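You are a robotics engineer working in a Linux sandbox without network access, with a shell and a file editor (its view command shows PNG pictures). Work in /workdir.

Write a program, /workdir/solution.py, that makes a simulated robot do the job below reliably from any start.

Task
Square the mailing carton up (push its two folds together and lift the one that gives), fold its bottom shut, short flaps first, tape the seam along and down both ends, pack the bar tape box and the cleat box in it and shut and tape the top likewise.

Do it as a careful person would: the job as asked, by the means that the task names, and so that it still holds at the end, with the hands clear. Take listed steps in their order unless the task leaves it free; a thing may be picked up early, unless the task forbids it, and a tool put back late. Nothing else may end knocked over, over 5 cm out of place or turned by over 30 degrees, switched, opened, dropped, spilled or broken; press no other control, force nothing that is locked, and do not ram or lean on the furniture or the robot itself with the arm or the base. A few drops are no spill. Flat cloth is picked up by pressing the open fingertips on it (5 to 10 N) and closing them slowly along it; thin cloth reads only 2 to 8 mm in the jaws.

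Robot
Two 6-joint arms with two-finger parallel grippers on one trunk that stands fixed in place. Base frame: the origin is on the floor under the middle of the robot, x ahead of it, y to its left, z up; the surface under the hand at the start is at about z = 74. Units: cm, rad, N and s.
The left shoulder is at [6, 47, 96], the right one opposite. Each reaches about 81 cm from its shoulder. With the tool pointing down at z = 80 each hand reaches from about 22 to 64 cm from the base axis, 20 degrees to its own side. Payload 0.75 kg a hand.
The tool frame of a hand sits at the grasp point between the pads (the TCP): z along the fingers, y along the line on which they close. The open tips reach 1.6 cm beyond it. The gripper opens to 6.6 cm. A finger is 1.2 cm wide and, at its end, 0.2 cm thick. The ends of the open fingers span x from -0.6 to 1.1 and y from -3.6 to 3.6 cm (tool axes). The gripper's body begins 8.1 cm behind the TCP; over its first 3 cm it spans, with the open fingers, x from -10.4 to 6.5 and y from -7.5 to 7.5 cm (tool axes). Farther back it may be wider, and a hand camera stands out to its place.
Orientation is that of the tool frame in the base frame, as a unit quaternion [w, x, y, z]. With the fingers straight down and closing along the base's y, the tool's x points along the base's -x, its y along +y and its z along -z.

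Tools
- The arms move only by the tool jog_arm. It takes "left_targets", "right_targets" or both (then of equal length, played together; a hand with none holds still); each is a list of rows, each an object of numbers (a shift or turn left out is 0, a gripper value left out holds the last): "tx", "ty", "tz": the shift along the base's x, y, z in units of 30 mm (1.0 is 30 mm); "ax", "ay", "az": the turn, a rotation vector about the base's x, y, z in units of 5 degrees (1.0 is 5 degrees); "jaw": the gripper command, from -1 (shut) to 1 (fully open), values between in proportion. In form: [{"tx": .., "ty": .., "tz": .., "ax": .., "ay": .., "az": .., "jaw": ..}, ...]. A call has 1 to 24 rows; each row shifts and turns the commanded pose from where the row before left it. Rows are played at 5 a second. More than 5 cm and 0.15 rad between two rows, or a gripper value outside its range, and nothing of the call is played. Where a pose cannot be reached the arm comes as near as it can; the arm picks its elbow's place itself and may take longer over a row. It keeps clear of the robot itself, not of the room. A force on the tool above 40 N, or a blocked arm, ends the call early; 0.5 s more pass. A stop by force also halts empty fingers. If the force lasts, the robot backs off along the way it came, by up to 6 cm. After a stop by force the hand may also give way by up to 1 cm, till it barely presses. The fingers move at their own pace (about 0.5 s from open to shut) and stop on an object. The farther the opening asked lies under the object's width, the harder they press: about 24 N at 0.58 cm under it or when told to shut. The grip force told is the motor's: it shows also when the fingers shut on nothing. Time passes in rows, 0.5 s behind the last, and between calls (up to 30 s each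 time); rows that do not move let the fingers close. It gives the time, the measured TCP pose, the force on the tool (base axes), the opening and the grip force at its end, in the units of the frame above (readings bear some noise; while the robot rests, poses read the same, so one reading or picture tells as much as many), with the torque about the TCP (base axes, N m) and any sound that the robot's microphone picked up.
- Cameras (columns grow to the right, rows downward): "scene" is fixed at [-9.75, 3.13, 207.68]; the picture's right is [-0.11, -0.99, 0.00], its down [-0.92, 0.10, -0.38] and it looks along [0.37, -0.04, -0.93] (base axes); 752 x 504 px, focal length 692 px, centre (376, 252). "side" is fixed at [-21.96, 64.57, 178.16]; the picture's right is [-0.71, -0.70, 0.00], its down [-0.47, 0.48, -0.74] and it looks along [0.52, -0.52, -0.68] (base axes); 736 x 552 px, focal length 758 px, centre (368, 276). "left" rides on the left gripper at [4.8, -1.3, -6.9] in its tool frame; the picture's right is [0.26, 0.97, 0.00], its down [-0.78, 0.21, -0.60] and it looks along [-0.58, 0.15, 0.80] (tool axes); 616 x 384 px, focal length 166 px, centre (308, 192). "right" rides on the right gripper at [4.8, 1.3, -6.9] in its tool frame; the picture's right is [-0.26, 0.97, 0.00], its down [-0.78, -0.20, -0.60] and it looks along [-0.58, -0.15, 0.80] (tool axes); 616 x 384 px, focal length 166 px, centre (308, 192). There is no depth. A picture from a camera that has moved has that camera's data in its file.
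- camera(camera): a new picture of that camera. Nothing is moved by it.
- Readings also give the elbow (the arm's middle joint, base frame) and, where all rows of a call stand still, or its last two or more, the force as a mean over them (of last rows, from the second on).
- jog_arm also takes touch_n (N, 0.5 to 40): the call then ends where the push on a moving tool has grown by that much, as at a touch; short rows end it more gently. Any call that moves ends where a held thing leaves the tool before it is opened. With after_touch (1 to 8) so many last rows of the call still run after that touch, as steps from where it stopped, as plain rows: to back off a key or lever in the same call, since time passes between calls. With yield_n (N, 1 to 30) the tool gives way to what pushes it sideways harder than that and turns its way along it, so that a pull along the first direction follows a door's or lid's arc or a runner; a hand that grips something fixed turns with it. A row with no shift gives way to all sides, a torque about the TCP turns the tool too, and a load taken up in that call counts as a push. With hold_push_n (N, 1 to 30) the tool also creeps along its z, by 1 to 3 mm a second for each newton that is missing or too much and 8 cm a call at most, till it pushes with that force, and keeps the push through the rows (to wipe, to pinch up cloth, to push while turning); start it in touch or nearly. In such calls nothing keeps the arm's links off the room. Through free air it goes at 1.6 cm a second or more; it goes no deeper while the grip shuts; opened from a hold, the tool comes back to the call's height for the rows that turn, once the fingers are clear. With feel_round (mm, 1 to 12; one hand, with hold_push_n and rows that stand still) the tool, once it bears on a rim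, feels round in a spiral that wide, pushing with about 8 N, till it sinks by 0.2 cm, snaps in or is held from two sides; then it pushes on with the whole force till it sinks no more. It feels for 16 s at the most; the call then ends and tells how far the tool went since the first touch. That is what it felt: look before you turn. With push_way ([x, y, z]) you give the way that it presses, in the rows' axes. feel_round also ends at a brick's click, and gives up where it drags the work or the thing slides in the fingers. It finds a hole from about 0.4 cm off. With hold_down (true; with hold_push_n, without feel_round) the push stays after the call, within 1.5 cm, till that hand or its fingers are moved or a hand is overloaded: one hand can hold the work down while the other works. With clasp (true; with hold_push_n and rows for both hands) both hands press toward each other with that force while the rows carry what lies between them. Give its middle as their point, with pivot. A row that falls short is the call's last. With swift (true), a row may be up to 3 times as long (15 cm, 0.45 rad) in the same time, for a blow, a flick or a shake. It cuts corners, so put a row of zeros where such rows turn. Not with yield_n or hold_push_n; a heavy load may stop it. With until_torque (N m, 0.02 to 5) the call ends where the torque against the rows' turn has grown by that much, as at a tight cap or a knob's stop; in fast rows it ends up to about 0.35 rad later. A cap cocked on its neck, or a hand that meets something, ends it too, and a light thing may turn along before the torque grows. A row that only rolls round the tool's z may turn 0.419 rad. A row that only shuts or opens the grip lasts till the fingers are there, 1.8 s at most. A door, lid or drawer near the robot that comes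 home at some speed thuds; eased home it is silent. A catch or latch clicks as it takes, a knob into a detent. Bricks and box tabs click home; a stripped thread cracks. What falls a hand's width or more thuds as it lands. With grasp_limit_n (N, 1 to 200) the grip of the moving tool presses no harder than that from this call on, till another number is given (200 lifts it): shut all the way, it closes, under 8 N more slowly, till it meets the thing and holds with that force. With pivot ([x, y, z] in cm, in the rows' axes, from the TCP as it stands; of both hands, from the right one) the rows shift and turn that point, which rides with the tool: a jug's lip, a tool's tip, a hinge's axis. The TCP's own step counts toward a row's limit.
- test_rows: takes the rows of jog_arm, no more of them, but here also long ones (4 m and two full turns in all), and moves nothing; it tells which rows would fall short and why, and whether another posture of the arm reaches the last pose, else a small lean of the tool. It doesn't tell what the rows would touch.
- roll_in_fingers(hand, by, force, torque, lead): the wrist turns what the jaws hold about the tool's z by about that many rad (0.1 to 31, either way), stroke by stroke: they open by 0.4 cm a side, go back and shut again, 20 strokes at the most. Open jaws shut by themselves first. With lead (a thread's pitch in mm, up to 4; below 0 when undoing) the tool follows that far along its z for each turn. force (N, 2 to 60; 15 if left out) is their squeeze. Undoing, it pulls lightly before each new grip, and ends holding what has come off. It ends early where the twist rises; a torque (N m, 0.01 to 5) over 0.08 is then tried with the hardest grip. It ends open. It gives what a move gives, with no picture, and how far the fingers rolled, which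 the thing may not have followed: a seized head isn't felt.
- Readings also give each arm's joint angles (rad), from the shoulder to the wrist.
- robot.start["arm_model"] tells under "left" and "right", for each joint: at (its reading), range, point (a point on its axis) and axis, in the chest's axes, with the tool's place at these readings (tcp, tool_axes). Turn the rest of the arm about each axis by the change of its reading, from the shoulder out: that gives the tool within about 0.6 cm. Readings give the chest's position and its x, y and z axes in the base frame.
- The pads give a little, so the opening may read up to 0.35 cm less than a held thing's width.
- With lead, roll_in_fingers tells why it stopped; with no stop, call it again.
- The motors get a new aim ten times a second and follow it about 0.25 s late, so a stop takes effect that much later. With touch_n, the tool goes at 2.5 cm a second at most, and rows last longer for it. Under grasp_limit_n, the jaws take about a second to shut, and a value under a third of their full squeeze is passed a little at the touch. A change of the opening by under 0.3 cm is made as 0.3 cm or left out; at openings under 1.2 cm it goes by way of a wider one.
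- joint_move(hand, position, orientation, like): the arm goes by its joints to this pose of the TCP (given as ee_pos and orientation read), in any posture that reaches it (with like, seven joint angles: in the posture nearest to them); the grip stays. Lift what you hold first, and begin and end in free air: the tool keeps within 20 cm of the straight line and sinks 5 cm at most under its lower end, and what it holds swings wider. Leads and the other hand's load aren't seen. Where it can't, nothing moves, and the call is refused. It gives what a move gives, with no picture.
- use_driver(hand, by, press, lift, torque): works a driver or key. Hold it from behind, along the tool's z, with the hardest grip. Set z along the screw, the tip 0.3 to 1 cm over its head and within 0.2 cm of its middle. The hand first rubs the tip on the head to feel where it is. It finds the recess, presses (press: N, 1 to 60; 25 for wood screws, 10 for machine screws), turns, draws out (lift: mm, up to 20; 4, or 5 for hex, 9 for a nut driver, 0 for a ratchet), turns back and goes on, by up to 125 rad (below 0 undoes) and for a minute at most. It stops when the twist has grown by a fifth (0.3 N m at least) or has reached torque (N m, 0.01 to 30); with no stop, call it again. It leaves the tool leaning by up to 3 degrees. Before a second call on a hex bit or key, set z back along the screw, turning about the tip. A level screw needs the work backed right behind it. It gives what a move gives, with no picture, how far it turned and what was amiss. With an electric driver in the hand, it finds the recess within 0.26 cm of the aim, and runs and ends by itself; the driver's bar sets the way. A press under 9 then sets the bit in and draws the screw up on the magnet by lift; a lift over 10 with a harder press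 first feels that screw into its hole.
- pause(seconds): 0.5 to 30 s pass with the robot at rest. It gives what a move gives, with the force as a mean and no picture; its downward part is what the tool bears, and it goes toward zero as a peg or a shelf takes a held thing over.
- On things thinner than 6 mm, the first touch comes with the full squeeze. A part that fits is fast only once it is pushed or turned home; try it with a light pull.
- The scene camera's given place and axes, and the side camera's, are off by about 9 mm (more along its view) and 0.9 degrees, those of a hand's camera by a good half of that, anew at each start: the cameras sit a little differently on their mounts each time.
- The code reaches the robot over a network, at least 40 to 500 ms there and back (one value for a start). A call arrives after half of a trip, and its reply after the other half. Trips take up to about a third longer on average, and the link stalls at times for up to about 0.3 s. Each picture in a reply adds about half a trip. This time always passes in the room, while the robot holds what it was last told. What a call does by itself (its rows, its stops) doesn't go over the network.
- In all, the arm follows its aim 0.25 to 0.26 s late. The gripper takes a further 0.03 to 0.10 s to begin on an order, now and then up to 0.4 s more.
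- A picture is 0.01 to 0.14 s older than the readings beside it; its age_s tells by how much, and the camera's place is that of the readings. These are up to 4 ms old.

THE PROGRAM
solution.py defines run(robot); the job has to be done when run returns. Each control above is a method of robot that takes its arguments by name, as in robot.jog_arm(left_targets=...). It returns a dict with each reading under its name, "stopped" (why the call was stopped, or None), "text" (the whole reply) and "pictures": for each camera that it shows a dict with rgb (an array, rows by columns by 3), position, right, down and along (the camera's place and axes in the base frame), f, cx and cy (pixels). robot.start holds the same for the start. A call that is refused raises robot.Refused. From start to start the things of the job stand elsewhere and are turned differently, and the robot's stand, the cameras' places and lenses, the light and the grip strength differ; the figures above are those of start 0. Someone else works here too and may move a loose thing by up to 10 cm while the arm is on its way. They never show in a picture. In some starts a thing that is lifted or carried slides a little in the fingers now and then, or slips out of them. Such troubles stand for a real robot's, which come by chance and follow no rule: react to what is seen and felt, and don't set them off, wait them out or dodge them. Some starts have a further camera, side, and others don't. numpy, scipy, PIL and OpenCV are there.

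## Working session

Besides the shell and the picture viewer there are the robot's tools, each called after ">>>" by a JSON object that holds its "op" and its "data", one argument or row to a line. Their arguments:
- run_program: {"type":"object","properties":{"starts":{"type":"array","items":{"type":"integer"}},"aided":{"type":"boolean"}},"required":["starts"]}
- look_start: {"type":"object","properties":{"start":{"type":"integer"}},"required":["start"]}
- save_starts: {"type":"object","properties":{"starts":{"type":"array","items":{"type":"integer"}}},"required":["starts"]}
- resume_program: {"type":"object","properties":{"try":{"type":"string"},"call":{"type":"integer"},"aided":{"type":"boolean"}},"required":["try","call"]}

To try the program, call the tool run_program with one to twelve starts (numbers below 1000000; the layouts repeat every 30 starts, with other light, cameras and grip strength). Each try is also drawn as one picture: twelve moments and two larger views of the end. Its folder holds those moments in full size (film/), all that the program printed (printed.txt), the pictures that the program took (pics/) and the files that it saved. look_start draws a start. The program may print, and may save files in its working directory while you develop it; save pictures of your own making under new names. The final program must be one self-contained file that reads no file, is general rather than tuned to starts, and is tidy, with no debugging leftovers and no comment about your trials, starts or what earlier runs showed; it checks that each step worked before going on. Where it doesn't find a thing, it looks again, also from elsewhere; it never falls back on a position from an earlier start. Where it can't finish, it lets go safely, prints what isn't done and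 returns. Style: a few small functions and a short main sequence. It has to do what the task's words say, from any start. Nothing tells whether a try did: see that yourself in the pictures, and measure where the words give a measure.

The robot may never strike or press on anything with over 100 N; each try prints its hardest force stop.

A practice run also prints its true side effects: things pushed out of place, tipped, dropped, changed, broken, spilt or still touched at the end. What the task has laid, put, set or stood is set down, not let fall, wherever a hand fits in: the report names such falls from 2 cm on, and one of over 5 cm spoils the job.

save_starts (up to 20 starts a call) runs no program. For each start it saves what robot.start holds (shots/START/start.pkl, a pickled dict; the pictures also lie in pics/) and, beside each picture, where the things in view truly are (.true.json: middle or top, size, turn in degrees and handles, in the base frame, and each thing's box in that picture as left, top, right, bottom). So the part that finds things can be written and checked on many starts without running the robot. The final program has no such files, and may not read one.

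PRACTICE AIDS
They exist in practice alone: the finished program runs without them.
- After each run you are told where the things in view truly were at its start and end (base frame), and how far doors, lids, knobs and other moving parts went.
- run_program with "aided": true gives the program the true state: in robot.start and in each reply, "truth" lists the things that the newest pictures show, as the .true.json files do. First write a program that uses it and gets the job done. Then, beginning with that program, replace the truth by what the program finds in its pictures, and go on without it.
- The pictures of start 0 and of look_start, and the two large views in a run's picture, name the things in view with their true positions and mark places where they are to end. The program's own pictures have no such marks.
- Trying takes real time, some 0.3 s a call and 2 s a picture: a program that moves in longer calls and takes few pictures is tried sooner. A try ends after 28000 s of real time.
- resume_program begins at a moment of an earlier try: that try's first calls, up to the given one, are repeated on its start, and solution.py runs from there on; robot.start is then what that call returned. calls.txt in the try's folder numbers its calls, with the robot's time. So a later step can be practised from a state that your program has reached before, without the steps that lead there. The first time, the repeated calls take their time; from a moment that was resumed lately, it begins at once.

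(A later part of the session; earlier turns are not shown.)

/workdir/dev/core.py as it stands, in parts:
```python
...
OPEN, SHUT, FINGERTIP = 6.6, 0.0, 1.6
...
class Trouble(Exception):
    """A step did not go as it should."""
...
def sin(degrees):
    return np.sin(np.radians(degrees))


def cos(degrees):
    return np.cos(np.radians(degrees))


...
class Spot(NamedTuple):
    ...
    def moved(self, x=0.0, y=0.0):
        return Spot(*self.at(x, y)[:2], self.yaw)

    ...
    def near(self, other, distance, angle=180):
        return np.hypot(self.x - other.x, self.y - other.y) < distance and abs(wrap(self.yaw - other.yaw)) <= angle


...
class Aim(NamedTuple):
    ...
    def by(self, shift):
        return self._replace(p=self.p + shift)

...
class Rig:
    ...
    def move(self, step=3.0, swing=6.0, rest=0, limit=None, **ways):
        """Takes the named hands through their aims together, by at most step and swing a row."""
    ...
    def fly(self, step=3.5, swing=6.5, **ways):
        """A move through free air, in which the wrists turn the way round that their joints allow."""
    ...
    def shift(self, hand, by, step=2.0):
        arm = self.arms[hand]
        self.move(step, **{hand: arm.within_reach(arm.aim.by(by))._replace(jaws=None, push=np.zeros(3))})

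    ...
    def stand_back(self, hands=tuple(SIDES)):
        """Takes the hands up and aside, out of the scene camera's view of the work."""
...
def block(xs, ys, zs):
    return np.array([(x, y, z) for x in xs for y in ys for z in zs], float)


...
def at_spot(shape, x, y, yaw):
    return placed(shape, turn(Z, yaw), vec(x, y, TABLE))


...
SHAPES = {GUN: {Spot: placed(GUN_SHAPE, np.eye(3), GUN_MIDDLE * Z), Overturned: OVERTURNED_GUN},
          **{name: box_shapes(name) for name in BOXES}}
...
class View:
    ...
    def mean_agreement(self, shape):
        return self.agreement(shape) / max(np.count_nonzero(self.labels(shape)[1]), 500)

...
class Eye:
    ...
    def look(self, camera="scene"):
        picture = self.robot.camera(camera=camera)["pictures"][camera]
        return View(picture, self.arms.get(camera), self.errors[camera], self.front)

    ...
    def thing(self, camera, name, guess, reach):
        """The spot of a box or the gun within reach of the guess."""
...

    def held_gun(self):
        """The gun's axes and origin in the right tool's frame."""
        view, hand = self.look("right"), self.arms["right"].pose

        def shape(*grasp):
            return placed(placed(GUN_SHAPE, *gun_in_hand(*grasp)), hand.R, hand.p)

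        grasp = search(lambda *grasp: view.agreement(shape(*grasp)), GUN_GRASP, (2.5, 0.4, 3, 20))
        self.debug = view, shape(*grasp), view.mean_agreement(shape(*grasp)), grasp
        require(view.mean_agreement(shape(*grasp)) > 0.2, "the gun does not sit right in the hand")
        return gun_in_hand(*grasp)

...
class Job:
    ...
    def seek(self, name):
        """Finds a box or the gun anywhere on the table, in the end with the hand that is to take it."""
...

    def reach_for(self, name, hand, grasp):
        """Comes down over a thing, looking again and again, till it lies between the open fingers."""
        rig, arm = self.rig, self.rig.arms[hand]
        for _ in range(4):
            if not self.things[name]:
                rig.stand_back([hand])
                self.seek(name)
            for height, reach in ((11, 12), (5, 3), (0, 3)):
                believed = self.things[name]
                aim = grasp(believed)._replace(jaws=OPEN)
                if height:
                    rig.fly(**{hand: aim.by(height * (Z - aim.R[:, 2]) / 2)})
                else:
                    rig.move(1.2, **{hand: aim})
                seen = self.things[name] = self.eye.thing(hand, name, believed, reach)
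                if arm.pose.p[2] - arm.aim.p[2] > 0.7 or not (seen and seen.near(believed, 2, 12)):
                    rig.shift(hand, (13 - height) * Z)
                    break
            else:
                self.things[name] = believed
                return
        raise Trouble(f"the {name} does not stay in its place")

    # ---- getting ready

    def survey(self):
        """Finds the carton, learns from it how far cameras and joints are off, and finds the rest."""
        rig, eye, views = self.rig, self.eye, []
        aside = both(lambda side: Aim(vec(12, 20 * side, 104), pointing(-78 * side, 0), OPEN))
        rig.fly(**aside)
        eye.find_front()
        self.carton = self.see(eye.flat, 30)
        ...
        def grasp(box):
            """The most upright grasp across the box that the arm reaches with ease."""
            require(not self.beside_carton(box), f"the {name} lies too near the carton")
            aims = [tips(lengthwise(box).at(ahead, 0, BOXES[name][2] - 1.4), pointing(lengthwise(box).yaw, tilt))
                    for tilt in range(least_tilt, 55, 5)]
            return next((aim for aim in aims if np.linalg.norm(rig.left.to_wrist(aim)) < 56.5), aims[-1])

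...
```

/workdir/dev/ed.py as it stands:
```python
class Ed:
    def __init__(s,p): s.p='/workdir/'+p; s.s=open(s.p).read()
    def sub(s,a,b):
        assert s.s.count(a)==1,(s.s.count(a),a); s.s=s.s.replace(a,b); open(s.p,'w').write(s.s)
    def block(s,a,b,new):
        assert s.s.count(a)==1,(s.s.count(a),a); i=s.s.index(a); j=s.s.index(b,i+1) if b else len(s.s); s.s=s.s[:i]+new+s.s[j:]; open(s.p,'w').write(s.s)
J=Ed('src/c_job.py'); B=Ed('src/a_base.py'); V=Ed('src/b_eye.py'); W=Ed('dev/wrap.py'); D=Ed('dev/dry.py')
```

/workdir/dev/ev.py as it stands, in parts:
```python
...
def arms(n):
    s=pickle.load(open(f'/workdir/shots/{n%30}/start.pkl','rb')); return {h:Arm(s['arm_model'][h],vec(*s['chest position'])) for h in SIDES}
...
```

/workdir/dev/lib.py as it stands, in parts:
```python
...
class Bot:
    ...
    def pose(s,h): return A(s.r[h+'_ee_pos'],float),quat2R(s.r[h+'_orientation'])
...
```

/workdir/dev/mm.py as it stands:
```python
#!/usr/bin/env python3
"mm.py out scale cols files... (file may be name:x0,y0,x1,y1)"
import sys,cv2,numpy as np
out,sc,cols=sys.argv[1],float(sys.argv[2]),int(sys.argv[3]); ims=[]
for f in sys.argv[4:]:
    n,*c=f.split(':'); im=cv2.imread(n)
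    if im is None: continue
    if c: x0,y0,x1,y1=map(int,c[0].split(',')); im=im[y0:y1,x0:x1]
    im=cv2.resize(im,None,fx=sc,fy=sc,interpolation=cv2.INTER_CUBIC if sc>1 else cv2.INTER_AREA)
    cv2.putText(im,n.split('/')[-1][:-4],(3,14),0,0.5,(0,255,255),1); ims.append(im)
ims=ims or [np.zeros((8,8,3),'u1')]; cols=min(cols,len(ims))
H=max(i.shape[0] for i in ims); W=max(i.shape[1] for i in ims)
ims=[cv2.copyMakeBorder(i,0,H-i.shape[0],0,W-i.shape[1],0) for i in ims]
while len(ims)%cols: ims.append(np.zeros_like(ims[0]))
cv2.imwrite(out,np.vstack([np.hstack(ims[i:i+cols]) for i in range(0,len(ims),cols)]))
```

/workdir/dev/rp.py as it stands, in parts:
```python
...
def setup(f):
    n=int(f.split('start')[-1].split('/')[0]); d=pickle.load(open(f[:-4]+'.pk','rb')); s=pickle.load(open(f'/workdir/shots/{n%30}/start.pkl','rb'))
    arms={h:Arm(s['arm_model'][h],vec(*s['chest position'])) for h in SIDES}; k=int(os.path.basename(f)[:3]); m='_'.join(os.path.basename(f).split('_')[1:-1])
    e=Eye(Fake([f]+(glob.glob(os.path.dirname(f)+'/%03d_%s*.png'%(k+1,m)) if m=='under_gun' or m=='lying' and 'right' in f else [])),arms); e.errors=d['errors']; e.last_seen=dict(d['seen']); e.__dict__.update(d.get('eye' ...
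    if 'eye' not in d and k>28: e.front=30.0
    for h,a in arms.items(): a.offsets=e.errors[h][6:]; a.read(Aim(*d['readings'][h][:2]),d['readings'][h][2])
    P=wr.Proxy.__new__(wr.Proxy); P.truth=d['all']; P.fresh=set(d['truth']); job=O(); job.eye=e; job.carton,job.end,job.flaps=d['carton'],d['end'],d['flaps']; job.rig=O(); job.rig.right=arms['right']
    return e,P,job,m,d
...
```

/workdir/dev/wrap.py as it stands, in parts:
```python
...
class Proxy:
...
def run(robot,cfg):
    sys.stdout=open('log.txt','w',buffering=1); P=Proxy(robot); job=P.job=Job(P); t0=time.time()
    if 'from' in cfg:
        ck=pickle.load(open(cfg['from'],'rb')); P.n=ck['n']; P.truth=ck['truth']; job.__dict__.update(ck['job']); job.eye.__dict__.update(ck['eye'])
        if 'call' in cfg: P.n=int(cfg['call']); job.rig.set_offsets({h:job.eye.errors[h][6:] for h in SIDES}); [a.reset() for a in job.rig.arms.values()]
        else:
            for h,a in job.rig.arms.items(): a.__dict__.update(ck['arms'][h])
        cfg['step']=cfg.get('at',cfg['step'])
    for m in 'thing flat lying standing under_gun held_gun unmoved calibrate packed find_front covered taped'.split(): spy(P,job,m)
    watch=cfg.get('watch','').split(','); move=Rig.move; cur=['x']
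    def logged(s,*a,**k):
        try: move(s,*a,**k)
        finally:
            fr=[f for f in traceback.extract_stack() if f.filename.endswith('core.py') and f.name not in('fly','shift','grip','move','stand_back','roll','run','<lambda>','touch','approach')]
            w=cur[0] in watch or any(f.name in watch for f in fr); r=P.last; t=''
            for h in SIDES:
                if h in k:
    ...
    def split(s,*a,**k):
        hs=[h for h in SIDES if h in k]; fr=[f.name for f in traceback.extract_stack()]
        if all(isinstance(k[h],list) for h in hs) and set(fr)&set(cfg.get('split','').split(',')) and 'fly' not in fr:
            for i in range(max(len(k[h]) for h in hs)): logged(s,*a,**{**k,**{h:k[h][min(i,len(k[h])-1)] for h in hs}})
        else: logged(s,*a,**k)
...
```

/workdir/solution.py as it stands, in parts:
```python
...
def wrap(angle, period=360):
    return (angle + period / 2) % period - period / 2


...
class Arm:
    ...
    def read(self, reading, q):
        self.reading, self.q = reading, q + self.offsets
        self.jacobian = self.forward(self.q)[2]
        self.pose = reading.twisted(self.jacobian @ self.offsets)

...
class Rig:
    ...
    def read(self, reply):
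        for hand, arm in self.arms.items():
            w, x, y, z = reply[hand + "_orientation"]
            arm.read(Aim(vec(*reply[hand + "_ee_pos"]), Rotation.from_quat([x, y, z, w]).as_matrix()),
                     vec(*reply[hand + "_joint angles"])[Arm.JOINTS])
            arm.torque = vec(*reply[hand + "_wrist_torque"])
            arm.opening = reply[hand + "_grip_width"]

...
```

```bash
cd /workdir && cp hist/final_131.py solution.py; for d in runs/134*; do echo "## $d"; grep -E "thing|TROUBLE|STOP|GIVE|Error|^==|^end" $d/log.txt | grep -vE "^== (stand|short|gun|over|square)" | cut -c1-100 | sed 's/ thing//; s/^ *//' | tr '\n' '|' ; echo; done
```

```text
## runs/134_start1123
== survey 0 t 0.0 real 0|30 s tap q0.75 (53.2,-56.8,10.7) e(0.8,0.4,-0.3)|32 r tap q0.56 (53.1,-56.8,11.1) e(0.7,0.4,0.1)|33 s bar q0.74 (57.0,7.5,-90.9) e(-0.0,0.5,-0.9)|34 s cle q0.69 (43.1,6.1,167.5) e(0.3,0.6,-1.5)|== clear 35 t 100.4 real 131|37 l cle q0.75 (42.9,6.1,168.8) e(0.1,0.6,-0.2)|39 l cle q0.68 (42.8,6.1,168.6) e(0.0,0.6,-0.4)|41 l cle q0.61 (42.9,6.1,168.9) e(0.1,0.6,-0.1)|STOP 44 stopped in row 1 (left hand): the held left the tool; the commanded pose is now the |TROUBLE 44 [('clear_table', 935), ('park_box', 928), ('fly', 314), ('move', 280)]|clear: stopped in row 1 (left hand): the held left the tool; the commanded pose is now the mea|54 s cle q0.70 (42.5,6.9,162.4) e(0.4,0.5,0.4)|56 l cle q0.68 (42.4,6.9,163.4) e(0.3,0.5,1.4)|58 l cle q0.76 (42.2,6.9,162.2) e(0.1,0.5,0.2)|60 l cle q0.69 (42.2,6.9,161.8) e(0.1,0.5,-0.2)|62 l cle q0.58 (42.2,6.9,162.4) e(0.1,0.5,0.4)|70 l cle q0.75 (35.6,28.0,89.3) e(0.2,0.4,0.3)|72 l bar q0.75 (56.9,7.7,-90.7) e(-0.1,0.7,-0.7)|74 l bar q0.71 (56.8,7.8,-90.1) e(-0.2,0.8,-0.1)|76 l bar q0.82 (56.5,7.8,-96.9) e(-0.5,0.8,-6.9)|84 l bar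 q0.71 (51.4,27.9,-90.2) e(-0.3,0.8,-0.2)|== tape1 181 t 444.0 real 556|204 r tap q0.96 (53.5,-56.7,11.8) e(1.1,0.5,0.8)|206 r tap q0.96 (53.5,-56.7,12.0) e(1.1,0.5,1.0)|208 r tap q0.94 (53.5,-56.8,11.7) e(1.1,0.4,0.7)|265 r tap q0.95 (54.0,-56.6,11.1) e(1.1,0.5,1.1)|== cleat 292 t 703.1 real 946|305 l cle q0.69 (35.6,28.0,89.6) e(0.2,0.4,0.6)|307 l cle q0.31 NONE true(36.1,20.1,89.0)|310 s cle q0.84 (36.8,18.4,90.4) e(0.5,0.3,0.4)|312 l cle q0.78 (36.5,18.4,90.3) e(0.2,0.3,0.3)|TROUBLE 312 [('<lambda>', 1397), ('pack_box', 1377), ('take_box', 909), ('reach_for', 844)]|333 l cle q0.77 (36.6,18.5,90.2) e(0.3,0.4,0.2)|335 l cle q0.73 (36.6,18.5,90.2) e(0.3,0.4,0.2)|337 l cle q0.63 (36.5,18.5,90.1) e(0.2,0.4,0.1)|345 l cle q0.75 (35.5,28.0,89.1) e(0.2,0.4,0.1)|359 l cle q0.70 (35.6,27.9,88.7) e(0.3,0.3,-0.3)|361 l cle q0.65 (35.5,28.0,89.0) e(0.2,0.4,-0.0)|363 l cle q0.48 (35.5,28.1,89.0) e(0.2,0.5,0.0)|== bar 375 t 912.1 real 1203|378 l bar q0.74 (51.4,27.6,-90.1) e(-0.3,0.5,-0.1)|380 l bar q0.65 (51.4,27.8,-90.2) e(-0.3,0.7,-0.2)|382 l bar q0.51 (51.4,28.0,-90.6) e(-0.3,0.9,-0.6)|== tape2 405 t 985.9 real 1302|428 r tap q0.96 (54.0,-56.6,11.0) e(1.1,0.5,1.0)|430 r tap q0.96 (54.0,-56.6,11.1) e(1.1,0.5,1.1)|432 r tap q0.94 (54.1,-56.7,10.8) e(1.2,0.4,0.8)|487 r tap q0.96 (53.4,-56.7,11.3) e(1.1,0.4,1.3)|end 501 real 1707|
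## runs/134_start1216
== survey 0 t 0.0 real 0|30 s tap q0.70 (50.0,-60.3,10.2) e(0.2,-0.1,0.2)|32 r tap q0.53 (49.5,-60.4,10.2) e(-0.3,-0.2,0.2)|33 s bar q0.75 (56.7,1.7,-90.3) e(-0.3,-0.3,-0.3)|34 s cle q0.81 (46.6,7.6,109.7) e(-0.1,-0.1,-0.3)|== clear 35 t 96.9 real 127|37 l cle q0.80 (46.8,7.6,109.4) e(0.1,-0.1,-0.6)|39 l cle q0.77 (46.8,7.6,109.5) e(0.1,-0.1,-0.5)|41 l cle q0.66 (46.8,7.7,109.6) e(0.1,-0.0,-0.4)|49 l cle q0.78 (35.4,28.2,90.6) e(0.2,-0.0,-0.4)|51 l bar q0.82 (56.6,1.8,-92.3) e(-0.4,-0.2,-2.3)|53 l bar q0.76 (56.7,1.9,-91.9) e(-0.3,-0.1,-1.9)|55 l bar q0.91 (56.9,1.9,-90.7) e(-0.1,-0.1,-0.7)|63 l bar q0.73 (51.4,27.7,-89.4) e(-0.3,-0.4,-0.4)|STOP 143 stopped in row 4 (right hand): the held left the tool; the commanded pose is now th|== tape1 149 t 345.9 real 449|172 r tap q0.97 (49.8,-60.4,10.6) e(0.0,-0.2,0.6)|174 r tap q0.96 (49.9,-60.4,10.7) e(0.1,-0.2,0.7)|176 r tap q0.95 (49.9,-60.5,10.3) e(0.1,-0.3,0.3)|233 r tap q0.97 (50.0,-60.5,11.1) e(-0.0,-0.2,0.1)|== cleat 260 t 594.7 real 831|273 l cle q0.74 (35.5,28.1,90.5) e(0.3,-0.1,-0.5)|275 l cle q0.66 (35.5,28.0,90.6) e(0.3,-0.2,-0.4)|277 l cle q0.48 (35.5,28.0,90.5) e(0.3,-0.2,-0.5)|== bar 289 t 669.3 real 927|292 l bar q0.77 (51.4,27.8,-89.0) e(-0.3,-0.3,-0.0)|294 l bar q0.68 (51.4,27.8,-89.3) e(-0.3,-0.3,-0.3)|296 l bar q0.51 (51.4,27.8,-89.6) e(-0.3,-0.3,-0.6)|STOP 313 stopped in row 4 (left hand): the held left the tool; the commanded pose is now the|== tape2 319 t 739.1 real 1025|342 r tap q0.97 (50.0,-60.4,11.0) e(-0.0,-0.1,-0.0)|344 r tap q0.96 (50.0,-60.5,11.1) e(0.0,-0.2,0.1)|346 r tap q0.95 (50.1,-60.6,10.6) e(0.1,-0.3,-0.4)|404 r tap q0.97 (50.0,-60.4,11.2) e(0.0,-0.2,0.2)|end 418 real 1415|
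## runs/134_start3006
== survey 0 t 0.0 real 0|30 s tap q0.79 (46.3,-52.3,10.4) e(0.3,0.7,0.4)|32 r tap q0.55 (46.3,-52.7,9.8) e(0.3,0.3,-0.2)|33 s bar q0.76 (51.7,12.5,-89.2) e(-0.3,0.5,0.8)|34 s cle q0.84 (38.4,7.0,4.9) e(-0.1,0.2,-0.1)|== clear 35 t 99.6 real 133|37 l cle q0.73 (38.6,6.6,4.9) e(0.1,-0.2,-0.1)|39 l cle q0.62 (35.6,9.5,1.2) e(1.1,-1.1,-0.8)|42 l cle q0.63 (31.5,13.6,2.0) e(0.1,-0.0,0.0)|45 l cle q0.74 (31.2,13.6,2.5) e(-0.2,-0.0,0.5)|47 l cle q0.71 (31.5,13.5,2.7) e(0.1,-0.1,0.7)|49 l cle q0.67 (31.5,13.6,2.9) e(0.1,0.0,0.9)|57 l cle q0.75 (35.1,27.9,-90.5) e(-0.4,-0.0,0.5)|59 l bar q0.77 (51.8,11.7,-89.9) e(-0.2,-0.3,0.1)|61 l bar q0.72 (51.7,12.0,-89.6) e(-0.3,-0.0,0.4)|63 l bar q0.67 (51.8,11.9,-89.4) e(-0.2,-0.1,0.6)|66 l bar q0.77 (51.6,11.8,-89.8) e(-0.4,-0.2,0.2)|68 l bar q0.74 (51.7,11.9,-89.6) e(-0.3,-0.1,0.4)|70 l bar q0.64 (51.8,11.9,-89.3) e(-0.2,-0.1,0.7)|78 l bar q0.74 (51.6,27.9,-91.3) e(-0.3,-0.1,0.7)|STOP 158 stopped in row 4 (left hand): the held left the tool; the commanded pose is now the|== tape1 164 t 388.5 real 515|187 r tap q0.97 (46.6,-52.6,10.7) e(0.6,0.4,0.7)|189 r tap q0.97 (46.6,-52.5,11.1) e(0.6,0.5,1.1)|191 r tap q0.96 (46.7,-52.6,11.1) e(0.7,0.4,1.1)|249 r tap q0.97 (46.7,-52.8,10.7) e(0.6,0.5,0.7)|== cleat 276 t 639.8 real 902|289 l cle q0.75 (35.2,28.0,-90.4) e(-0.3,0.1,0.6)|291 l cle q0.65 (35.2,28.0,-90.5) e(-0.3,0.1,0.5)|293 l cle q0.45 (37.8,28.2,88.5) e(2.3,0.3,179.5)|296 l cle q0.74 (35.2,27.7,-90.2) e(-0.3,-0.2,0.8)|299 l cle q0.74 (35.1,27.8,-90.5) e(-0.4,-0.1,0.5)|301 l cle q0.66 (35.2,28.2,-90.6) e(-0.3,0.3,0.4)|303 l cle q0.52 (35.3,28.3,-90.4) e(-0.2,0.4,0.6)|== bar 315 t 735.0 real 1028|318 l bar q0.77 (51.7,28.0,-91.4) e(-0.2,-0.0,0.6)|320 l bar q0.66 (51.6,27.6,-91.4) e(-0.3,-0.4,0.6)|322 l bar q0.43 (54.6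,27.3,88.8) e(2.7,-0.7,-179.2)|325 l bar q0.76 (51.5,27.7,-92.1) e(-0.3,-0.3,-0.1)|328 l bar q0.76 (51.5,27.7,-92.0) e(-0.3,-0.3,0.0)|330 l bar q0.66 (51.6,27.6,-92.1) e(-0.2,-0.4,-0.1)|332 l bar q0.44 (54.5,27.3,89.0) e(2.7,-0.7,-179.0)|335 l bar q0.75 (51.5,27.7,-91.9) e(-0.3,-0.3,0.1)|TROUBLE 336 [('<lambda>', 1398), ('pack_box', 1377), ('take_box', 909), ('reach_for', 856)]|347 l bar q0.76 (51.6,27.9,-92.2) e(-0.2,-0.1,-0.2)|349 l bar q0.66 (51.5,27.5,-92.1) e(-0.3,-0.5,-0.1)|351 l bar q0.43 (54.4,27.3,88.5) e(2.6,-0.7,-179.5)|354 l bar q0.76 (51.5,27.6,-92.3) e(-0.3,-0.4,0.7)|357 l bar q0.76 (51.4,27.7,-92.5) e(-0.4,-0.3,0.5)|359 l bar q0.66 (51.5,27.5,-92.5) e(-0.3,-0.5,0.5)|361 l bar q0.44 (54.4,27.5,88.2) e(2.6,-0.5,-178.8)|364 l bar q0.75 (51.4,27.6,-92.3) e(-0.4,-0.4,0.7)|TROUBLE 365 [('<lambda>', 1398), ('pack_box', 1377), ('take_box', 909), ('reach_for', 856)]|376 l bar q0.76 (51.5,27.8,-92.7) e(-0.3,-0.2,0.3)|378 l bar q0.66 (51.5,27.5,-92.6) e(-0.3,-0.5,0.4)|380 l bar q0.44 (54.4,27.2,88.6) e(2.6,-0.8,-178.4)|383 l bar q0.76 (51.2,27.6,-93.6) e(-0.4,-0.5,0.4)|386 l bar q0.75 (51.2,27.7,-93.9) e(-0.4,-0.4,0.1)|388 l bar q0.66 (51.3,27.6,-93.7) e(-0.3,-0.5,0.3)|390 l bar q0.45 (54.2,27.1,86.7) e(2.6,-1.0,-179.3)|393 l bar q0.75 (51.2,27.7,-93.4) e(-0.4,-0.4,0.6)|TROUBLE 394 [('<lambda>', 1398), ('pack_box', 1377), ('take_box', 909), ('reach_for', 856)]|405 l bar q0.76 (51.3,27.7,-94.0) e(-0.3,-0.4,-0.0)|407 l bar q0.66 (51.2,27.7,-93.6) e(-0.4,-0.4,0.4)|409 l bar q0.41 (54.2,27.3,86.8) e(2.6,-0.8,-179.2)|412 l bar q0.76 (51.1,27.7,-94.4) e(-0.3,-0.4,0.6)|415 l bar q0.75 (51.1,27.7,-94.6) e(-0.3,-0.4,0.4)|417 l bar q0.66 (51.1,27.8,-94.5) e(-0.3,-0.3,0.5)|419 l bar q0.42 (54.0,27.4,85.8) e(2.6,-0.7,-179.2)|422 l bar q0.75 (51.1,27.7,-94.5) e(-0.3,-0.4,0.5)|TROUBLE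 423 [('<lambda>', 1398), ('pack_box', 1377), ('take_box', 909), ('reach_for', 856)]|GIVE UP|end 431 real 1385|
```

```bash
cd /workdir && for d in runs/134*; do grep reach_for $d/moves.txt | grep ":850\|:849\|:848" | awk -F' d\\[' '{split($1,a," "); split($2,b,"]"); printf "%s %s [%s] | ", a[1], a[3], b[1]}'; echo; done; grep -n "rig.move(1.2, \*\*{hand" dev/core.py; grep -E "^#(59|60|61|62|63|64|69|70|71) " runs/134_start3006/moves.txt; R=runs/134_start3006; python3 dev/mm.py m.png 0.7 3 $R/063_thing_left.png $R/070_thing_left.png $R/293_thing_left.png $R/320_thing_left.png $R/322_thing_left.png $R/191_thing_right.png
```

```text
#40 L [-0.4  0.   0. ] | #61 L [ 0.   0.2 -0. ] | #75 L [-0.2 -0.  -0. ] | #207 R [-0.1 -0.   0. ] | #336 L [-0.2  0.1  0. ] | #362 L [-0.2  0.1 -0.1] | #381 L [-0.1 -0.1  0. ] | #431 R [-0.2 -0.1 -0. ] | 
#40 L [-0.  -0.3  0.2] | #54 L [-0.   0.1 -0. ] | #175 R [-0.1  0.   0. ] | #276 L [-0.1 -0.  -0.1] | #295 L [-0.1  0.1 -0.1] | #345 R [-0.1  0.2 -0.1] | 
#48 L [-0.2 -0.1  0.1] | #62 L [0.  0.1 0.8] | #69 L [-0.1 -0.1  0.1] | #190 R [-0.1 -0.   0.1] | #292 L [-0.  -0.   0.1] | #302 L [-0. -0. -0.] | #321 L [-0.3  0.1 -0.1] | #331 L [-0.2  0.   0. ] | #350 L [-0.1  0.1  0.2] | #360 L [-0.2  0.1 -0.1] | #379 L [-0.2 -0.   0.1] | #389 L [-0.  -0.1 -0.1] | #408 L [-0.2  0.  -0.2] | #418 L [-0.1  0.   0.1] | 
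848:                    rig.move(1.2, **{hand: aim})
#60 reach_for:846 L [51.6 12.4 83.7] d[-0.2 -0.  -0.5] F[ 6. -4.  1.] T[0.1  0.06 0.03] w6.6
#62 reach_for:848 L [51.7 12.4 79.9] d[0.  0.1 0.8] F[ 2. -1.  2.] T[0.11 0.01 0.06] w6.6
#64 reach_for:851 L [51.8 12.2 92.2] d[ 0.1 -0.1  0. ] F[ 1. -0. -4.] T[-0.07 -0.03 -0.1 ] w6.6
#69 reach_for:848 L [51.6 12.1 79.3] d[-0.1 -0.1  0.1] F[-6.  5.  3.] T[-0.02  0.07 -0.01] w6.6
#71 take_box:910 L [51.7 12.  79.2] d[-0.1 -0.2 -0. ] F[-2.  1.  3.] T[ 0.15  0.15 -0.02] w5.08
```

View /workdir/m.png

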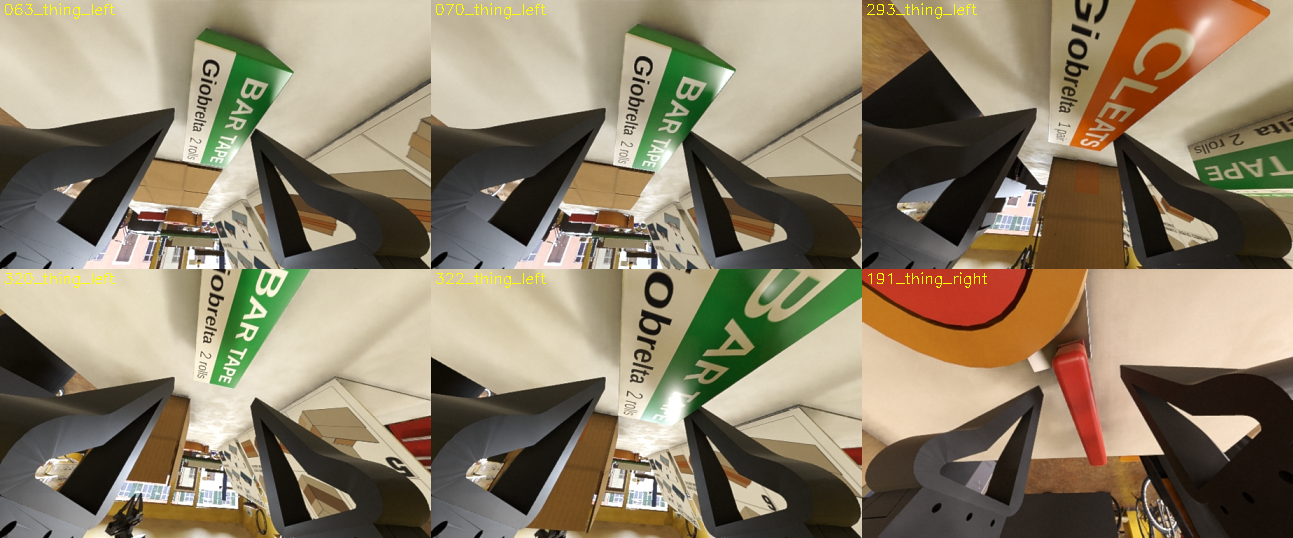

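```bash
cd /workdir && cat > /tmp/t.py <<'EOF'
import sys; sys.path.insert(0,'/workdir/dev')
from rp import *
import re
for d in sorted(glob.glob('/workdir/runs/134*')):
    for l in open(d+'/moves.txt'):
        if 'reach_for:848' not in l: continue
        n=int(l.split()[0][1:])+1; f=glob.glob(d+'/%03d_thing*.png'%n)[0]
        e,P,job,m,dd=setup(f); cam,name,bel,_=dd['args']; v=e.look(cam); sh=SHAPES[name][type(bel)]
        q=v.mean_agreement(at_spot(sh,*bel))
        o=[[v.mean_agreement(at_spot(sh,*bel.moved(r*cos(a),r*sin(a)))) for a in range(0,360,45)] for r in (4,8)]
        print(d[-4:],n,name[:3],'%.2f'%q,np.round(o[0],1),np.round(o[1],1))
EOF
python3 /tmp/t.py
```

```text
1123 41 cle 0.60 [ 0.2 -0.3 -0.2 -0.2  0.4 -0.2 -0.2 -0.2] [ 0.1 -0.2 -0.2 -0.1  0.2 -0.2 -0.2 -0.2]
1123 62 cle 0.58 [ 0.3 -0.3 -0.2 -0.2  0.4 -0.2 -0.2 -0.2] [ 0.1 -0.2 -0.2 -0.   0.1 -0.2 -0.2 -0.2]
1123 76 bar 0.72 [ 0.4  0.5 -0.   0.  -0.2  0.2 -0.1  0. ] [-0.1  0.4 -0.2 -0.1 -0.2 -0.3 -0.3 -0.2]
1123 208 tap 0.93 [ 0.1 -0.3 -0.   0.1  0.1 -0.1 -0.2 -0.3] [ 0.1  0.3 -0.1 -0.2 -0.  -0.3 -0.3 -0.4]
1123 337 cle 0.62 [ 0.3 -0.3 -0.2 -0.2  0.5 -0.2 -0.2 -0.2] [ 0.1 -0.1  0.  -0.   0.2 -0.2 -0.2 -0.2]
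1123 363 cle 0.48 [ 0.5 -0.2 -0.1 -0.1  0.4 -0.1 -0.2 -0.1] [ 0.1 -0.   0.  -0.1  0.2 -0.1 -0.2 -0.3]
1123 382 bar 0.51 [ 0.3 -0.  -0.2 -0.1  0.5 -0.2 -0.2 -0.2] [ 0.1 -0.  -0.3 -0.1  0.5 -0.3 -0.3 -0.3]
1123 432 tap 0.93 [ 0.1 -0.3 -0.   0.1  0.1 -0.1 -0.2 -0.3] [ 0.1  0.2 -0.1 -0.2 -0.  -0.3 -0.3 -0.4]
1216 41 cle 0.65 [ 0.3 -0.3 -0.3 -0.2  0.5 -0.1 -0.2 -0.2] [ 0.2 -0.2 -0.2 -0.1  0.2 -0.1 -0.2 -0.3]
1216 55 bar 0.92 [ 0.8  0.8  0.1  0.  -0.3  0.3 -0.1  0.3] [ 0.6  0.6 -0.2 -0.1 -0.3 -0.3 -0.3 -0.1]
1216 176 tap 0.93 [ 0.2 -0.2 -0.1 -0.   0.1 -0.1 -0.2 -0.3] [ 0.2  0.2 -0.1 -0.2 -0.  -0.3 -0.3 -0.4]
1216 277 cle 0.48 [ 0.4 -0.2 -0.1 -0.   0.5 -0.1 -0.1 -0. ] [ 0.2 -0.   0.1 -0.   0.3 -0.1 -0.1 -0. ]
1216 296 bar 0.51 [ 0.3  0.1 -0.2  0.   0.5 -0.2 -0.2 -0.2] [ 0.1  0.1 -0.2 -0.1  0.4 -0.3 -0.3 -0.3]
1216 346 tap 0.93 [ 0.2 -0.2 -0.1 -0.   0.1 -0.1 -0.2 -0.3] [ 0.2  0.2 -0.1 -0.2 -0.  -0.3 -0.3 -0.4]
3006 49 cle 0.64 [ 0.4 -0.1 -0.2 -0.1  0.3 -0.1 -0.2 -0.2] [ 0.2 -0.  -0.2 -0.   0.1 -0.2 -0.2 -0.1]
3006 63 bar 0.65 [ 0.4  0.  -0.2 -0.2  0.2 -0.2 -0.2 -0.2] [ 0.3  0.  -0.2 -0.2  0.1 -0.2 -0.2 -0.2]
3006 70 bar 0.63 [ 0.4  0.1 -0.2 -0.2  0.3 -0.2 -0.2 -0.2] [ 0.2  0.  -0.2 -0.1  0.1 -0.2 -0.2 -0.2]
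3006 191 tap 0.94 [ 0.2 -0.3 -0.   0.   0.  -0.2 -0.2 -0.3] [ 0.1  0.2 -0.1 -0.2 -0.  -0.3 -0.3 -0.4]
3006 293 cle 0.49 [ 0.4  0.1 -0.2 -0.1  0.5 -0.2 -0.2 -0.2] [ 0.2  0.  -0.2 -0.1  0.5 -0.2 -0.2 -0.2]
3006 303 cle 0.51 [ 0.4  0.1 -0.2 -0.2  0.5 -0.2 -0.2 -0.2] [ 0.2  0.  -0.2 -0.1  0.5 -0.2 -0.2 -0.2]
3006 322 bar 0.40 [ 0.2  0.1 -0.2  0.1  0.4 -0.2 -0.2 -0.3] [-0.   0.  -0.1 -0.2  0.4 -0.3 -0.3 -0.3]
3006 332 bar 0.43 [ 0.2  0.1 -0.2  0.1  0.4 -0.2 -0.2 -0.3] [ 0.   0.  -0.1 -0.2  0.4 -0.3 -0.3 -0.3]
3006 351 bar 0.46 [ 0.3  0.1 -0.2  0.   0.4 -0.2 -0.2 -0.2] [ 0.1  0.  -0.2 -0.2  0.4 -0.3 -0.3 -0.3]
3006 361 bar 0.43 [ 0.2  0.1 -0.2  0.   0.4 -0.2 -0.2 -0.2] [ 0.   0.  -0.1 -0.2  0.4 -0.3 -0.3 -0.3]
3006 380 bar 0.43 [ 0.2  0.1 -0.2  0.1  0.4 -0.2 -0.2 -0.2] [ 0.   0.  -0.1 -0.2  0.4 -0.3 -0.3 -0.3]
3006 390 bar 0.43 [ 0.3  0.2 -0.2  0.1  0.4 -0.2 -0.2 -0.2] [ 0.1  0.  -0.1 -0.2  0.4 -0.3 -0.3 -0.3]
3006 409 bar 0.38 [ 0.2  0.1 -0.2  0.1  0.4 -0.2 -0.2 -0.3] [ 0.   0.  -0.1 -0.2  0.4 -0.3 -0.3 -0.3]
3006 419 bar 0.39 [ 0.2  0.1 -0.2  0.1  0.4 -0.2 -0.2 -0.3] [ 0.1  0.  -0.1 -0.2  0.4 -0.3 -0.3 -0.3]
```

```bash
cd /workdir && PYTHONPATH=dev python3 - <<'EOF'
from ed import *
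J.block('    def reach_for(self, name, hand, grasp):','    # ---- getting ready','''    def hover(self, name, hand, grasp):
        """Comes down over a thing in stages; tells whether each look found it where the last one did."""
        for height, reach in ((11, 12), (5, 3)):
            believed = self.things[name]
            aim = grasp(believed)
            self.rig.fly(**{hand: aim.by(height * (Z - aim.R[:, 2]) / 2)._replace(jaws=OPEN)})
            seen = self.things[name] = self.eye.thing(hand, name, believed, reach)
            if not (seen and seen.near(believed, 2, 12)):
                self.rig.shift(hand, (13 - height) * Z)
                return False
        return True

    def reach_for(self, name, hand, grasp):
        """Brings the open fingers down round a thing, and makes sure that they have not landed on it."""
        rig, arm = self.rig, self.rig.arms[hand]
        for _ in range(4):
            if not self.things[name]:
                rig.stand_back([hand])
                self.seek(name)
            if self.hover(name, hand, grasp):
                rig.move(1.2, **{hand: grasp(self.things[name])})
                if arm.pose.p[2] - arm.aim.p[2] < 1 and self.eye.lies_at(hand, name, self.things[name]):
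                    return
                rig.shift(hand, 13 * Z)
        raise Trouble(f"the {name} does not stay in its place")

''')
V.sub('''    def held_gun(self):''','''    def lies_at(self, camera, name, spot):
        agreement = self.look(camera).mean_agreement(at_spot(SHAPES[name][type(spot)], *spot))
        self.debug = agreement
        return agreement > 0.15

    def held_gun(self):''')
W.sub("find_front covered taped'.split()","find_front covered taped lies_at'.split()")
EOF
dev/build; grep -n "def grasp_gun" -A10 dev/core.py; cat runs/134_start3006/ck_cleat.n; grep -n "moved\|NONE" runs/134_start1123/log.txt | head
```

```text
1169:    def grasp_gun(self, grasp):
1170-        rig, left_at = self.rig, self.things[GUN]
1171-        self.reach_for(GUN, "right", grasp)
1172-        require(1.7 < rig.grip("right", SHUT, limit=11) < 2.8, "the gun is not in the hand")
1173-        gun, self.things[GUN] = self.things[GUN], None
1174-        if left_at and not left_at.near(gun, 2.5):     # its user has given it a new place
1175-            self.gun_home = Spot(*gun)
1176-        return gun
1177-
1178-    def take_gun(self):
1179-        """Lifts the gun by its handle, so that it hangs nose down with the handle's end against the hand."""
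2764:   27 unmoved True 1.41,1.37 (-0.0,-0.0,0.4)
31:   89 unmoved True 1.47,1.46 (0.0,0.0,0.0)
33:   95 unmoved True 1.04,1.01 (-0.0,-0.0,0.1)
35:   100 unmoved True 0.93,0.92 (-0.0,-0.0,-0.0)
37:   105 unmoved True 1.37,1.32 (-0.1,-0.0,0.0)
39:   141 unmoved True 1.35,1.35 (0.0,-0.0,-0.0)
43:   162 unmoved True 1.24,1.24 (0.0,-0.0,-0.1)
47:   173 unmoved True 1.14,1.11 (-0.0,0.0,0.1)
52:   185 unmoved True 1.20,1.16 (0.0,-0.1,0.3)
54:   195 unmoved True 0.59,0.58 (-0.1,0.2,-0.2)
```

```bash
cd /workdir && dev/prep from=134_start3006:cleat call=272 to=short2 tries=4 "x=print('lies',job.eye.lies_at('left','cleat box',job.things['cleat box']), rig.left.pose.p); rig.shift('left',13*Z); job.recover()"
```

```text
resume 134_start3006 call 276
```

>>> {"op": "resume_program", "data": {
  "try": "132_start3006",
  "call": 272,
  "aided": true
}}

```text
start 3006: the program ran to its end; ended at 898 s after 120 calls; force stops 0; side effects: none; picture: runs/135_start3006/film.png
truly, at the start (base frame, cm): mailing carton middle [45.0, -13.0, 74.2], turned -90.0 degrees; bar tape box middle [52.0, 12.0, 76.5], turned -90.0 degrees; mailing carton inside top [40.5, -13.0, 81.3], turned -90.0 degrees; cleat box middle [38.5, 6.8, 75.5], turned 5.0 degrees; mailing carton back bottom flap middle [36.4, -27.0, 75.1], turned to 0.0 degrees (shut 90.0, open 0.0); mailing carton back wall middle [45.0, -27.0, 75.1], turned to 178.0 degrees (shut 90.0, open 0.0); mailing carton front bottom flap middle [36.4, -13.0, 74.2], turned to 0.0 degrees (shut 90.0, open 0.0); mailing carton left bottom flap middle [36.8, -10.0, 74.8], turned to 0.0 degrees (shut 90.0, open 0.0); mailing carton back top flap middle [53.6, -27.0, 75.1], turned to 0.0 degrees (shut 90.0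, open 0.0); mailing carton left wall middle [45.0, -10.0, 74.8], turned to 2.0 degrees (shut 90.0, open 0.0); mailing carton front top flap middle [53.6, -13.0, 74.2], turned to 0.0 degrees (shut 90.0, open 0.0); mailing carton left top flap middle [53.2, -10.0, 74.8], turned to 0.0 degrees (shut 90.0, open 0.0); red tape gun middle [46.0, -53.0, 76.9], turned 10.0 degrees
truly, at the end (base frame, cm): mailing carton middle [33.4, -0.6, 79.2], turned 89.0 degrees; bar tape box middle [40.2, 0.6, 77.3], turned 0.0 degrees; mailing carton inside top [40.6, -0.7, 74.8], turned 89.0 degrees; cleat box middle [42.2, -5.2, 76.5], turned -2.0 degrees; red tape gun middle [46.5, -53.1, 76.9], turned 10.0 degrees; mailing carton left top flap middle [40.4, -10.8, 87.5], turned to -0.0 degrees (shut 90.0, open 0.0); mailing carton right top flap middle [40.7, 9.6, 87.5], turned to -0.0 degrees (shut 90.0, open 0.0); mailing carton left wall middle [40.4, -10.8, 79.2], turned to 89.1 degrees (shut 90.0, open 0.0); mailing carton right wall middle [40.7, 9.6, 79.2], turned to 89.1 degrees (shut 90.0, open 0.0); mailing carton front top flap middle [33.4, -0.6, 87.9], turned to -0.3 degrees (shut 90.0, open 0.0)
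truly, parts that move: mailing carton back bottom flap turns from 90 (shut) to 0 (open) degrees: 0 at the start, 0 to 90.7 on the way, 90.6 at the end; mailing carton back wall turns from 90 (shut) to 0 (open) degrees: 178 at the start, 90.9 to 178 on the way, 90.9 at the end; mailing carton front bottom flap turns from 90 (shut) to 0 (open) degrees: 0 at the start, 0 to 90.6 on the way, 90.6 at the end; mailing carton left bottom flap turns from 90 (shut) to 0 (open) degrees: 0 at the start, 0 to 95 on the way, 92.7 at the end; mailing carton back top flap turns from 90 (shut) to 0 (open) degrees: 0 at the start, 0 to 0.8 on the way, 0.6 at the end; mailing carton left wall turns from 90 (shut) to 0 (open) degrees: 2 at the start, 2 to 89.1 on the way, 89.1 at the end; mailing carton front top flap turns from 90 (shut) to 0 (open) degrees: 0 at the start, -2.1 to 0.2 on the way, -0.3 at the end; mailing carton left top flap turns from 90 (shut) to 0 (open) degrees: 0 at the start, 0 to 0 on the way, -0 at the end
```

```bash
cd /workdir && cut -c1-130 runs/135*/log.txt | grep -v unmoved; dev/prep from=134_start3006:cleat call=280 to=short2 tries=4 "x=job.things['cleat box']=None; job.carton=Spot(40,0,90)"
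```

```text
   273 lies_at False -0.20
lies False [36.18 24.63 78.45]
== cleat 281 t 630.8 real 12
   282 standing q1.25 (40.1,-0.6,90.1) e(-0.3,0.5,1.1) w89 -0,-0,-0,?
   284 thing l cle q0.74 (42.2,20.0,-88.1) e(0.2,-0.1,-0.1)
  TROUBLE 285 [('<lambda>', 1405), ('pack_box', 1385), ('take_box', 917), ('reach_for', 859)]
cleat: the cleat box lies too near the carton
   294 standing q1.25 (40.1,-0.6,90.0) e(-0.3,0.5,1.0) w89 -0,-0,-0,?
   304 standing q1.35 (40.1,-8.0,89.5) e(-0.2,0.5,0.5) w89 -0,-0,-0,1
   306 thing l cle q0.77 (41.7,20.0,-88.2) e(-0.3,-0.1,-0.2)
   308 thing l cle q0.72 (41.7,20.1,-87.6) e(-0.3,-0.0,0.4)
   310 lies_at True 0.65
  STOP 312 stopped in row 4 (left hand): the held thing left the tool; the commanded pose is now the measured o
  TROUBLE 312 [('<lambda>', 1405), ('pack_box', 1380), ('make_room', 1368), ('park_box', 935)]
cleat: stopped in row 4 (left hand): the held thing left the tool; the commanded pose is now the measured one
   321 standing q1.36 (40.1,-8.0,89.6) e(-0.2,0.5,0.6) w89 -0,-0,-0,1
   323 packed False 0.21,0.23,0.25,0.30,0.34,0.35,0.36 826 [51.7, 27.9, 76.5] 0 [41.8, 20.3, 75.5] 0
   325 thing s cle q0.77 (41.3,20.7,-86.3) e(-0.5,0.4,0.7)
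   327 thing l cle q0.49 (41.7,20.2,-86.1) e(-0.1,-0.1,0.9)
   329 standing q1.37 (40.1,-8.0,89.4) e(-0.2,0.5,0.4) w89 -0,-0,-0,1
   331 thing l cle q0.77 (41.5,20.1,-86.9) e(-0.3,-0.2,0.1)
   333 thing l cle q0.73 (41.4,20.1,-86.5) e(-0.4,-0.2,0.5)
   335 lies_at True 0.60
   343 thing l cle q0.75 (35.1,28.2,-90.7) e(-0.3,0.1,0.3)
   345 standing q1.36 (40.1,-8.0,89.6) e(-0.2,0.5,0.6) w89 -0,-0,-0,1
   355 standing q1.34 (40.3,-0.0,90.0) e(-0.2,0.6,1.0) w89 -0,-0,-0,?
   357 thing l cle q0.77 (35.2,28.3,-90.7) e(-0.2,0.2,0.3)
   359 thing l cle q0.67 (35.1,28.4,-90.6) e(-0.3,0.3,0.4)
   361 lies_at True 0.53
   372 packed True 0.10,0.12,0.21,0.31,0.67,0.84,0.87 810 [51.7, 27.9, 76.5] 0 [42.2, -4.6, 76.6] 3
== bar 373 t 852.4 real 273
   374 standing q1.34 (40.4,-0.1,89.7) e(-0.2,0.6,0.7) w89 -0,-0,-0,?
   376 thing l bar q0.76 (51.5,27.7,-91.3) e(-0.2,-0.2,-0.3)
   378 thing l bar q0.66 (51.4,27.4,-91.1) e(-0.3,-0.5,-0.1)
   380 lies_at True 0.43
   391 packed True -0.79,-0.73,-0.58,0.19,0.52,0.75,0.85 813 [40.2, 0.6, 77.3] 10 [42.2, -5.2, 76.5] 3
end 392 real 330
resume 134_start3006 call 276
```

>>> {"op": "resume_program", "data": {
  "try": "132_start3006",
  "call": 280,
  "aided": true
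}}

```text
start 3006: the program ran to its end; ended at 861 s after 93 calls; force stops 0; side effects: none; picture: runs/136_start3006/film.png
truly, at the start (base frame, cm): mailing carton middle [45.0, -13.0, 74.2], turned -90.0 degrees; bar tape box middle [52.0, 12.0, 76.5], turned -90.0 degrees; mailing carton inside top [40.5, -13.0, 81.3], turned -90.0 degrees; cleat box middle [38.5, 6.8, 75.5], turned 5.0 degrees; mailing carton back bottom flap middle [36.4, -27.0, 75.1], turned to 0.0 degrees (shut 90.0, open 0.0); mailing carton back wall middle [45.0, -27.0, 75.1], turned to 178.0 degrees (shut 90.0, open 0.0); mailing carton front bottom flap middle [36.4, -13.0, 74.2], turned to 0.0 degrees (shut 90.0, open 0.0); mailing carton left bottom flap middle [36.8, -10.0, 74.8], turned to 0.0 degrees (shut 90.0, open 0.0); mailing carton back top flap middle [53.6, -27.0, 75.1], turned to 0.0 degrees (shut 90.0, open 0.0); mailing carton left wall middle [45.0, -10.0, 74.8], turned to 2.0 degrees (shut 90.0, open 0.0); mailing carton front top flap middle [53.6, -13.0, 74.2], turned to 0.0 degrees (shut 90.0, open 0.0); mailing carton left top flap middle [53.2, -10.0, 74.8], turned to 0.0 degrees (shut 90.0, open 0.0); red tape gun middle [46.0, -53.0, 76.9], turned 10.0 degrees
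truly, at the end (base frame, cm): mailing carton middle [33.2, -0.5, 79.2], turned 89.0 degrees; bar tape box middle [39.9, 0.5, 77.3], turned 1.0 degrees; mailing carton inside top [40.4, -0.6, 74.8], turned 89.0 degrees; cleat box middle [41.6, -5.2, 76.5], turned 175.0 degrees; red tape gun middle [46.5, -53.1, 76.9], turned 10.0 degrees; mailing carton left top flap middle [40.3, -10.7, 87.5], turned to -0.0 degrees (shut 90.0, open 0.0); mailing carton right top flap middle [40.5, 9.6, 87.5], turned to -0.0 degrees (shut 90.0, open 0.0); mailing carton left wall middle [40.3, -10.7, 79.2], turned to 89.1 degrees (shut 90.0, open 0.0); mailing carton right wall middle [40.6, 9.6, 79.2], turned to 89.1 degrees (shut 90.0, open 0.0); mailing carton front top flap middle [33.2, -0.5, 87.9], turned to -0.0 degrees (shut 90.0, open 0.0)
truly, parts that move: mailing carton back bottom flap turns from 90 (shut) to 0 (open) degrees: 0 at the start, 0 to 90.7 on the way, 90.6 at the end; mailing carton back wall turns from 90 (shut) to 0 (open) degrees: 178 at the start, 90.9 to 178 on the way, 90.9 at the end; mailing carton front bottom flap turns from 90 (shut) to 0 (open) degrees: 0 at the start, 0 to 90.6 on the way, 90.6 at the end; mailing carton left bottom flap turns from 90 (shut) to 0 (open) degrees: 0 at the start, 0 to 95 on the way, 92.6 at the end; mailing carton back top flap turns from 90 (shut) to 0 (open) degrees: 0 at the start, -0.5 to 0.8 on the way, 0.3 at the end; mailing carton left wall turns from 90 (shut) to 0 (open) degrees: 2 at the start, 2 to 89.1 on the way, 89.1 at the end; mailing carton front top flap turns from 90 (shut) to 0 (open) degrees: 0 at the start, -1.8 to 0 on the way, -0 at the end; mailing carton left top flap turns from 90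 (shut) to 0 (open) degrees: 0 at the start, 0 to 0 on the way, -0 at the end
```

```bash
cd /workdir && cp hist/final_131.py solution.py; cut -c1-130 runs/136*/log.txt | grep -v unmoved
```

```text
== cleat 280 t 634.1 real 0
   281 standing q1.25 (40.1,-0.6,90.2) e(0.4,7.4,-87.8) w-1 ?,?,?,?
   283 packed False 0.20,0.21,0.23,0.27,0.32,0.33,0.34 829 
   285 thing s cle q0.97 (35.9,15.6,154.8) e(0.4,-12.3,-114.2) OVER
   287 thing l cle q0.93 (36.2,15.1,154.8) e(0.7,-12.8,-114.2) OVER
   289 standing q1.26 (40.1,-0.6,90.2) e(0.4,7.4,-87.8) w-1 ?,?,?,?
   299 standing q1.34 (40.0,-12.8,89.5) e(0.3,-4.8,-88.5) w-1 ?,?,?,?
   301 thing l cle q1.00 (36.2,15.2,-24.6) e(0.7,-12.7,66.4) OVER
   304 thing l cle q1.00 (36.1,15.2,-24.4) e(0.6,-12.7,66.6) OVER
   306 thing l cle q0.99 (36.2,15.3,-24.4) e(0.7,-12.6,66.6) OVER
   308 lies_at True 1.00
   316 thing l cle q1.00 (35.4,27.9,89.7) e(-0.1,-0.1,0.7) OVER
   318 standing q1.30 (40.0,-12.8,89.5) e(-0.2,0.5,0.5) w89 -0,-0,-0,1
   328 standing q1.30 (40.2,-0.0,89.9) e(-0.2,0.6,0.9) w89 -0,-0,-0,?
   330 thing l cle q1.00 (35.5,28.0,89.2) e(0.0,-0.0,0.2) OVER
   332 thing l cle q1.00 (35.5,28.1,-92.0) e(-0.0,0.1,179.0) OVER
   335 thing l cle q1.00 (35.4,27.8,88.6) e(-0.1,-0.2,-0.4) OVER
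   338 thing l cle q1.00 (35.5,27.8,89.0) e(-0.0,-0.2,-0.0) OVER
   340 thing l cle q1.00 (35.5,27.9,88.3) e(-0.0,-0.1,-0.7) OVER
   342 lies_at True 0.99
   353 packed True 0.22,0.24,0.26,0.33,0.93,0.95,0.96 803 [51.7, 27.9, 76.5] 0 [41.6, -4.4, 76.6] 177
== bar 354 t 814.6 real 229
   355 standing q1.33 (40.2,-0.0,89.8) e(-0.2,0.6,0.8) w89 -0,-0,-0,?
   357 thing l bar q0.77 (51.5,27.8,-91.1) e(-0.2,-0.1,-0.1)
   359 thing l bar q0.67 (51.4,27.4,-91.1) e(-0.3,-0.5,-0.1)
   361 lies_at True 0.43
   372 packed True -0.80,-0.70,-0.57,0.24,0.90,0.91,0.92 806 [39.9, 0.5, 77.3] 9 [41.6, -5.2, 76.5] 177
end 373 real 287
```

```bash
cd /workdir && PYTHONPATH=dev python3 - <<'EOF'
from ed import *
J.sub('if not (seen and seen.near(believed, 2, 12)):','if not (seen and seen.near(believed, 2) and abs(wrap(seen.yaw - believed.yaw, 180)) < 12):')
EOF
dev/final && cp solution.py hist/final_137.py && md5sum solution.py && wc -l solution.py && grep -c debug solution.py; diff hist/final_131.py solution.py | grep -c '^[<>]'; python3 -c "import ast;ast.parse(open('solution.py').read())"
```

```text
1418 solution.py
cbf2d99b35be16a48c30d53bb43ff965  solution.py
1418 solution.py
0
91
```

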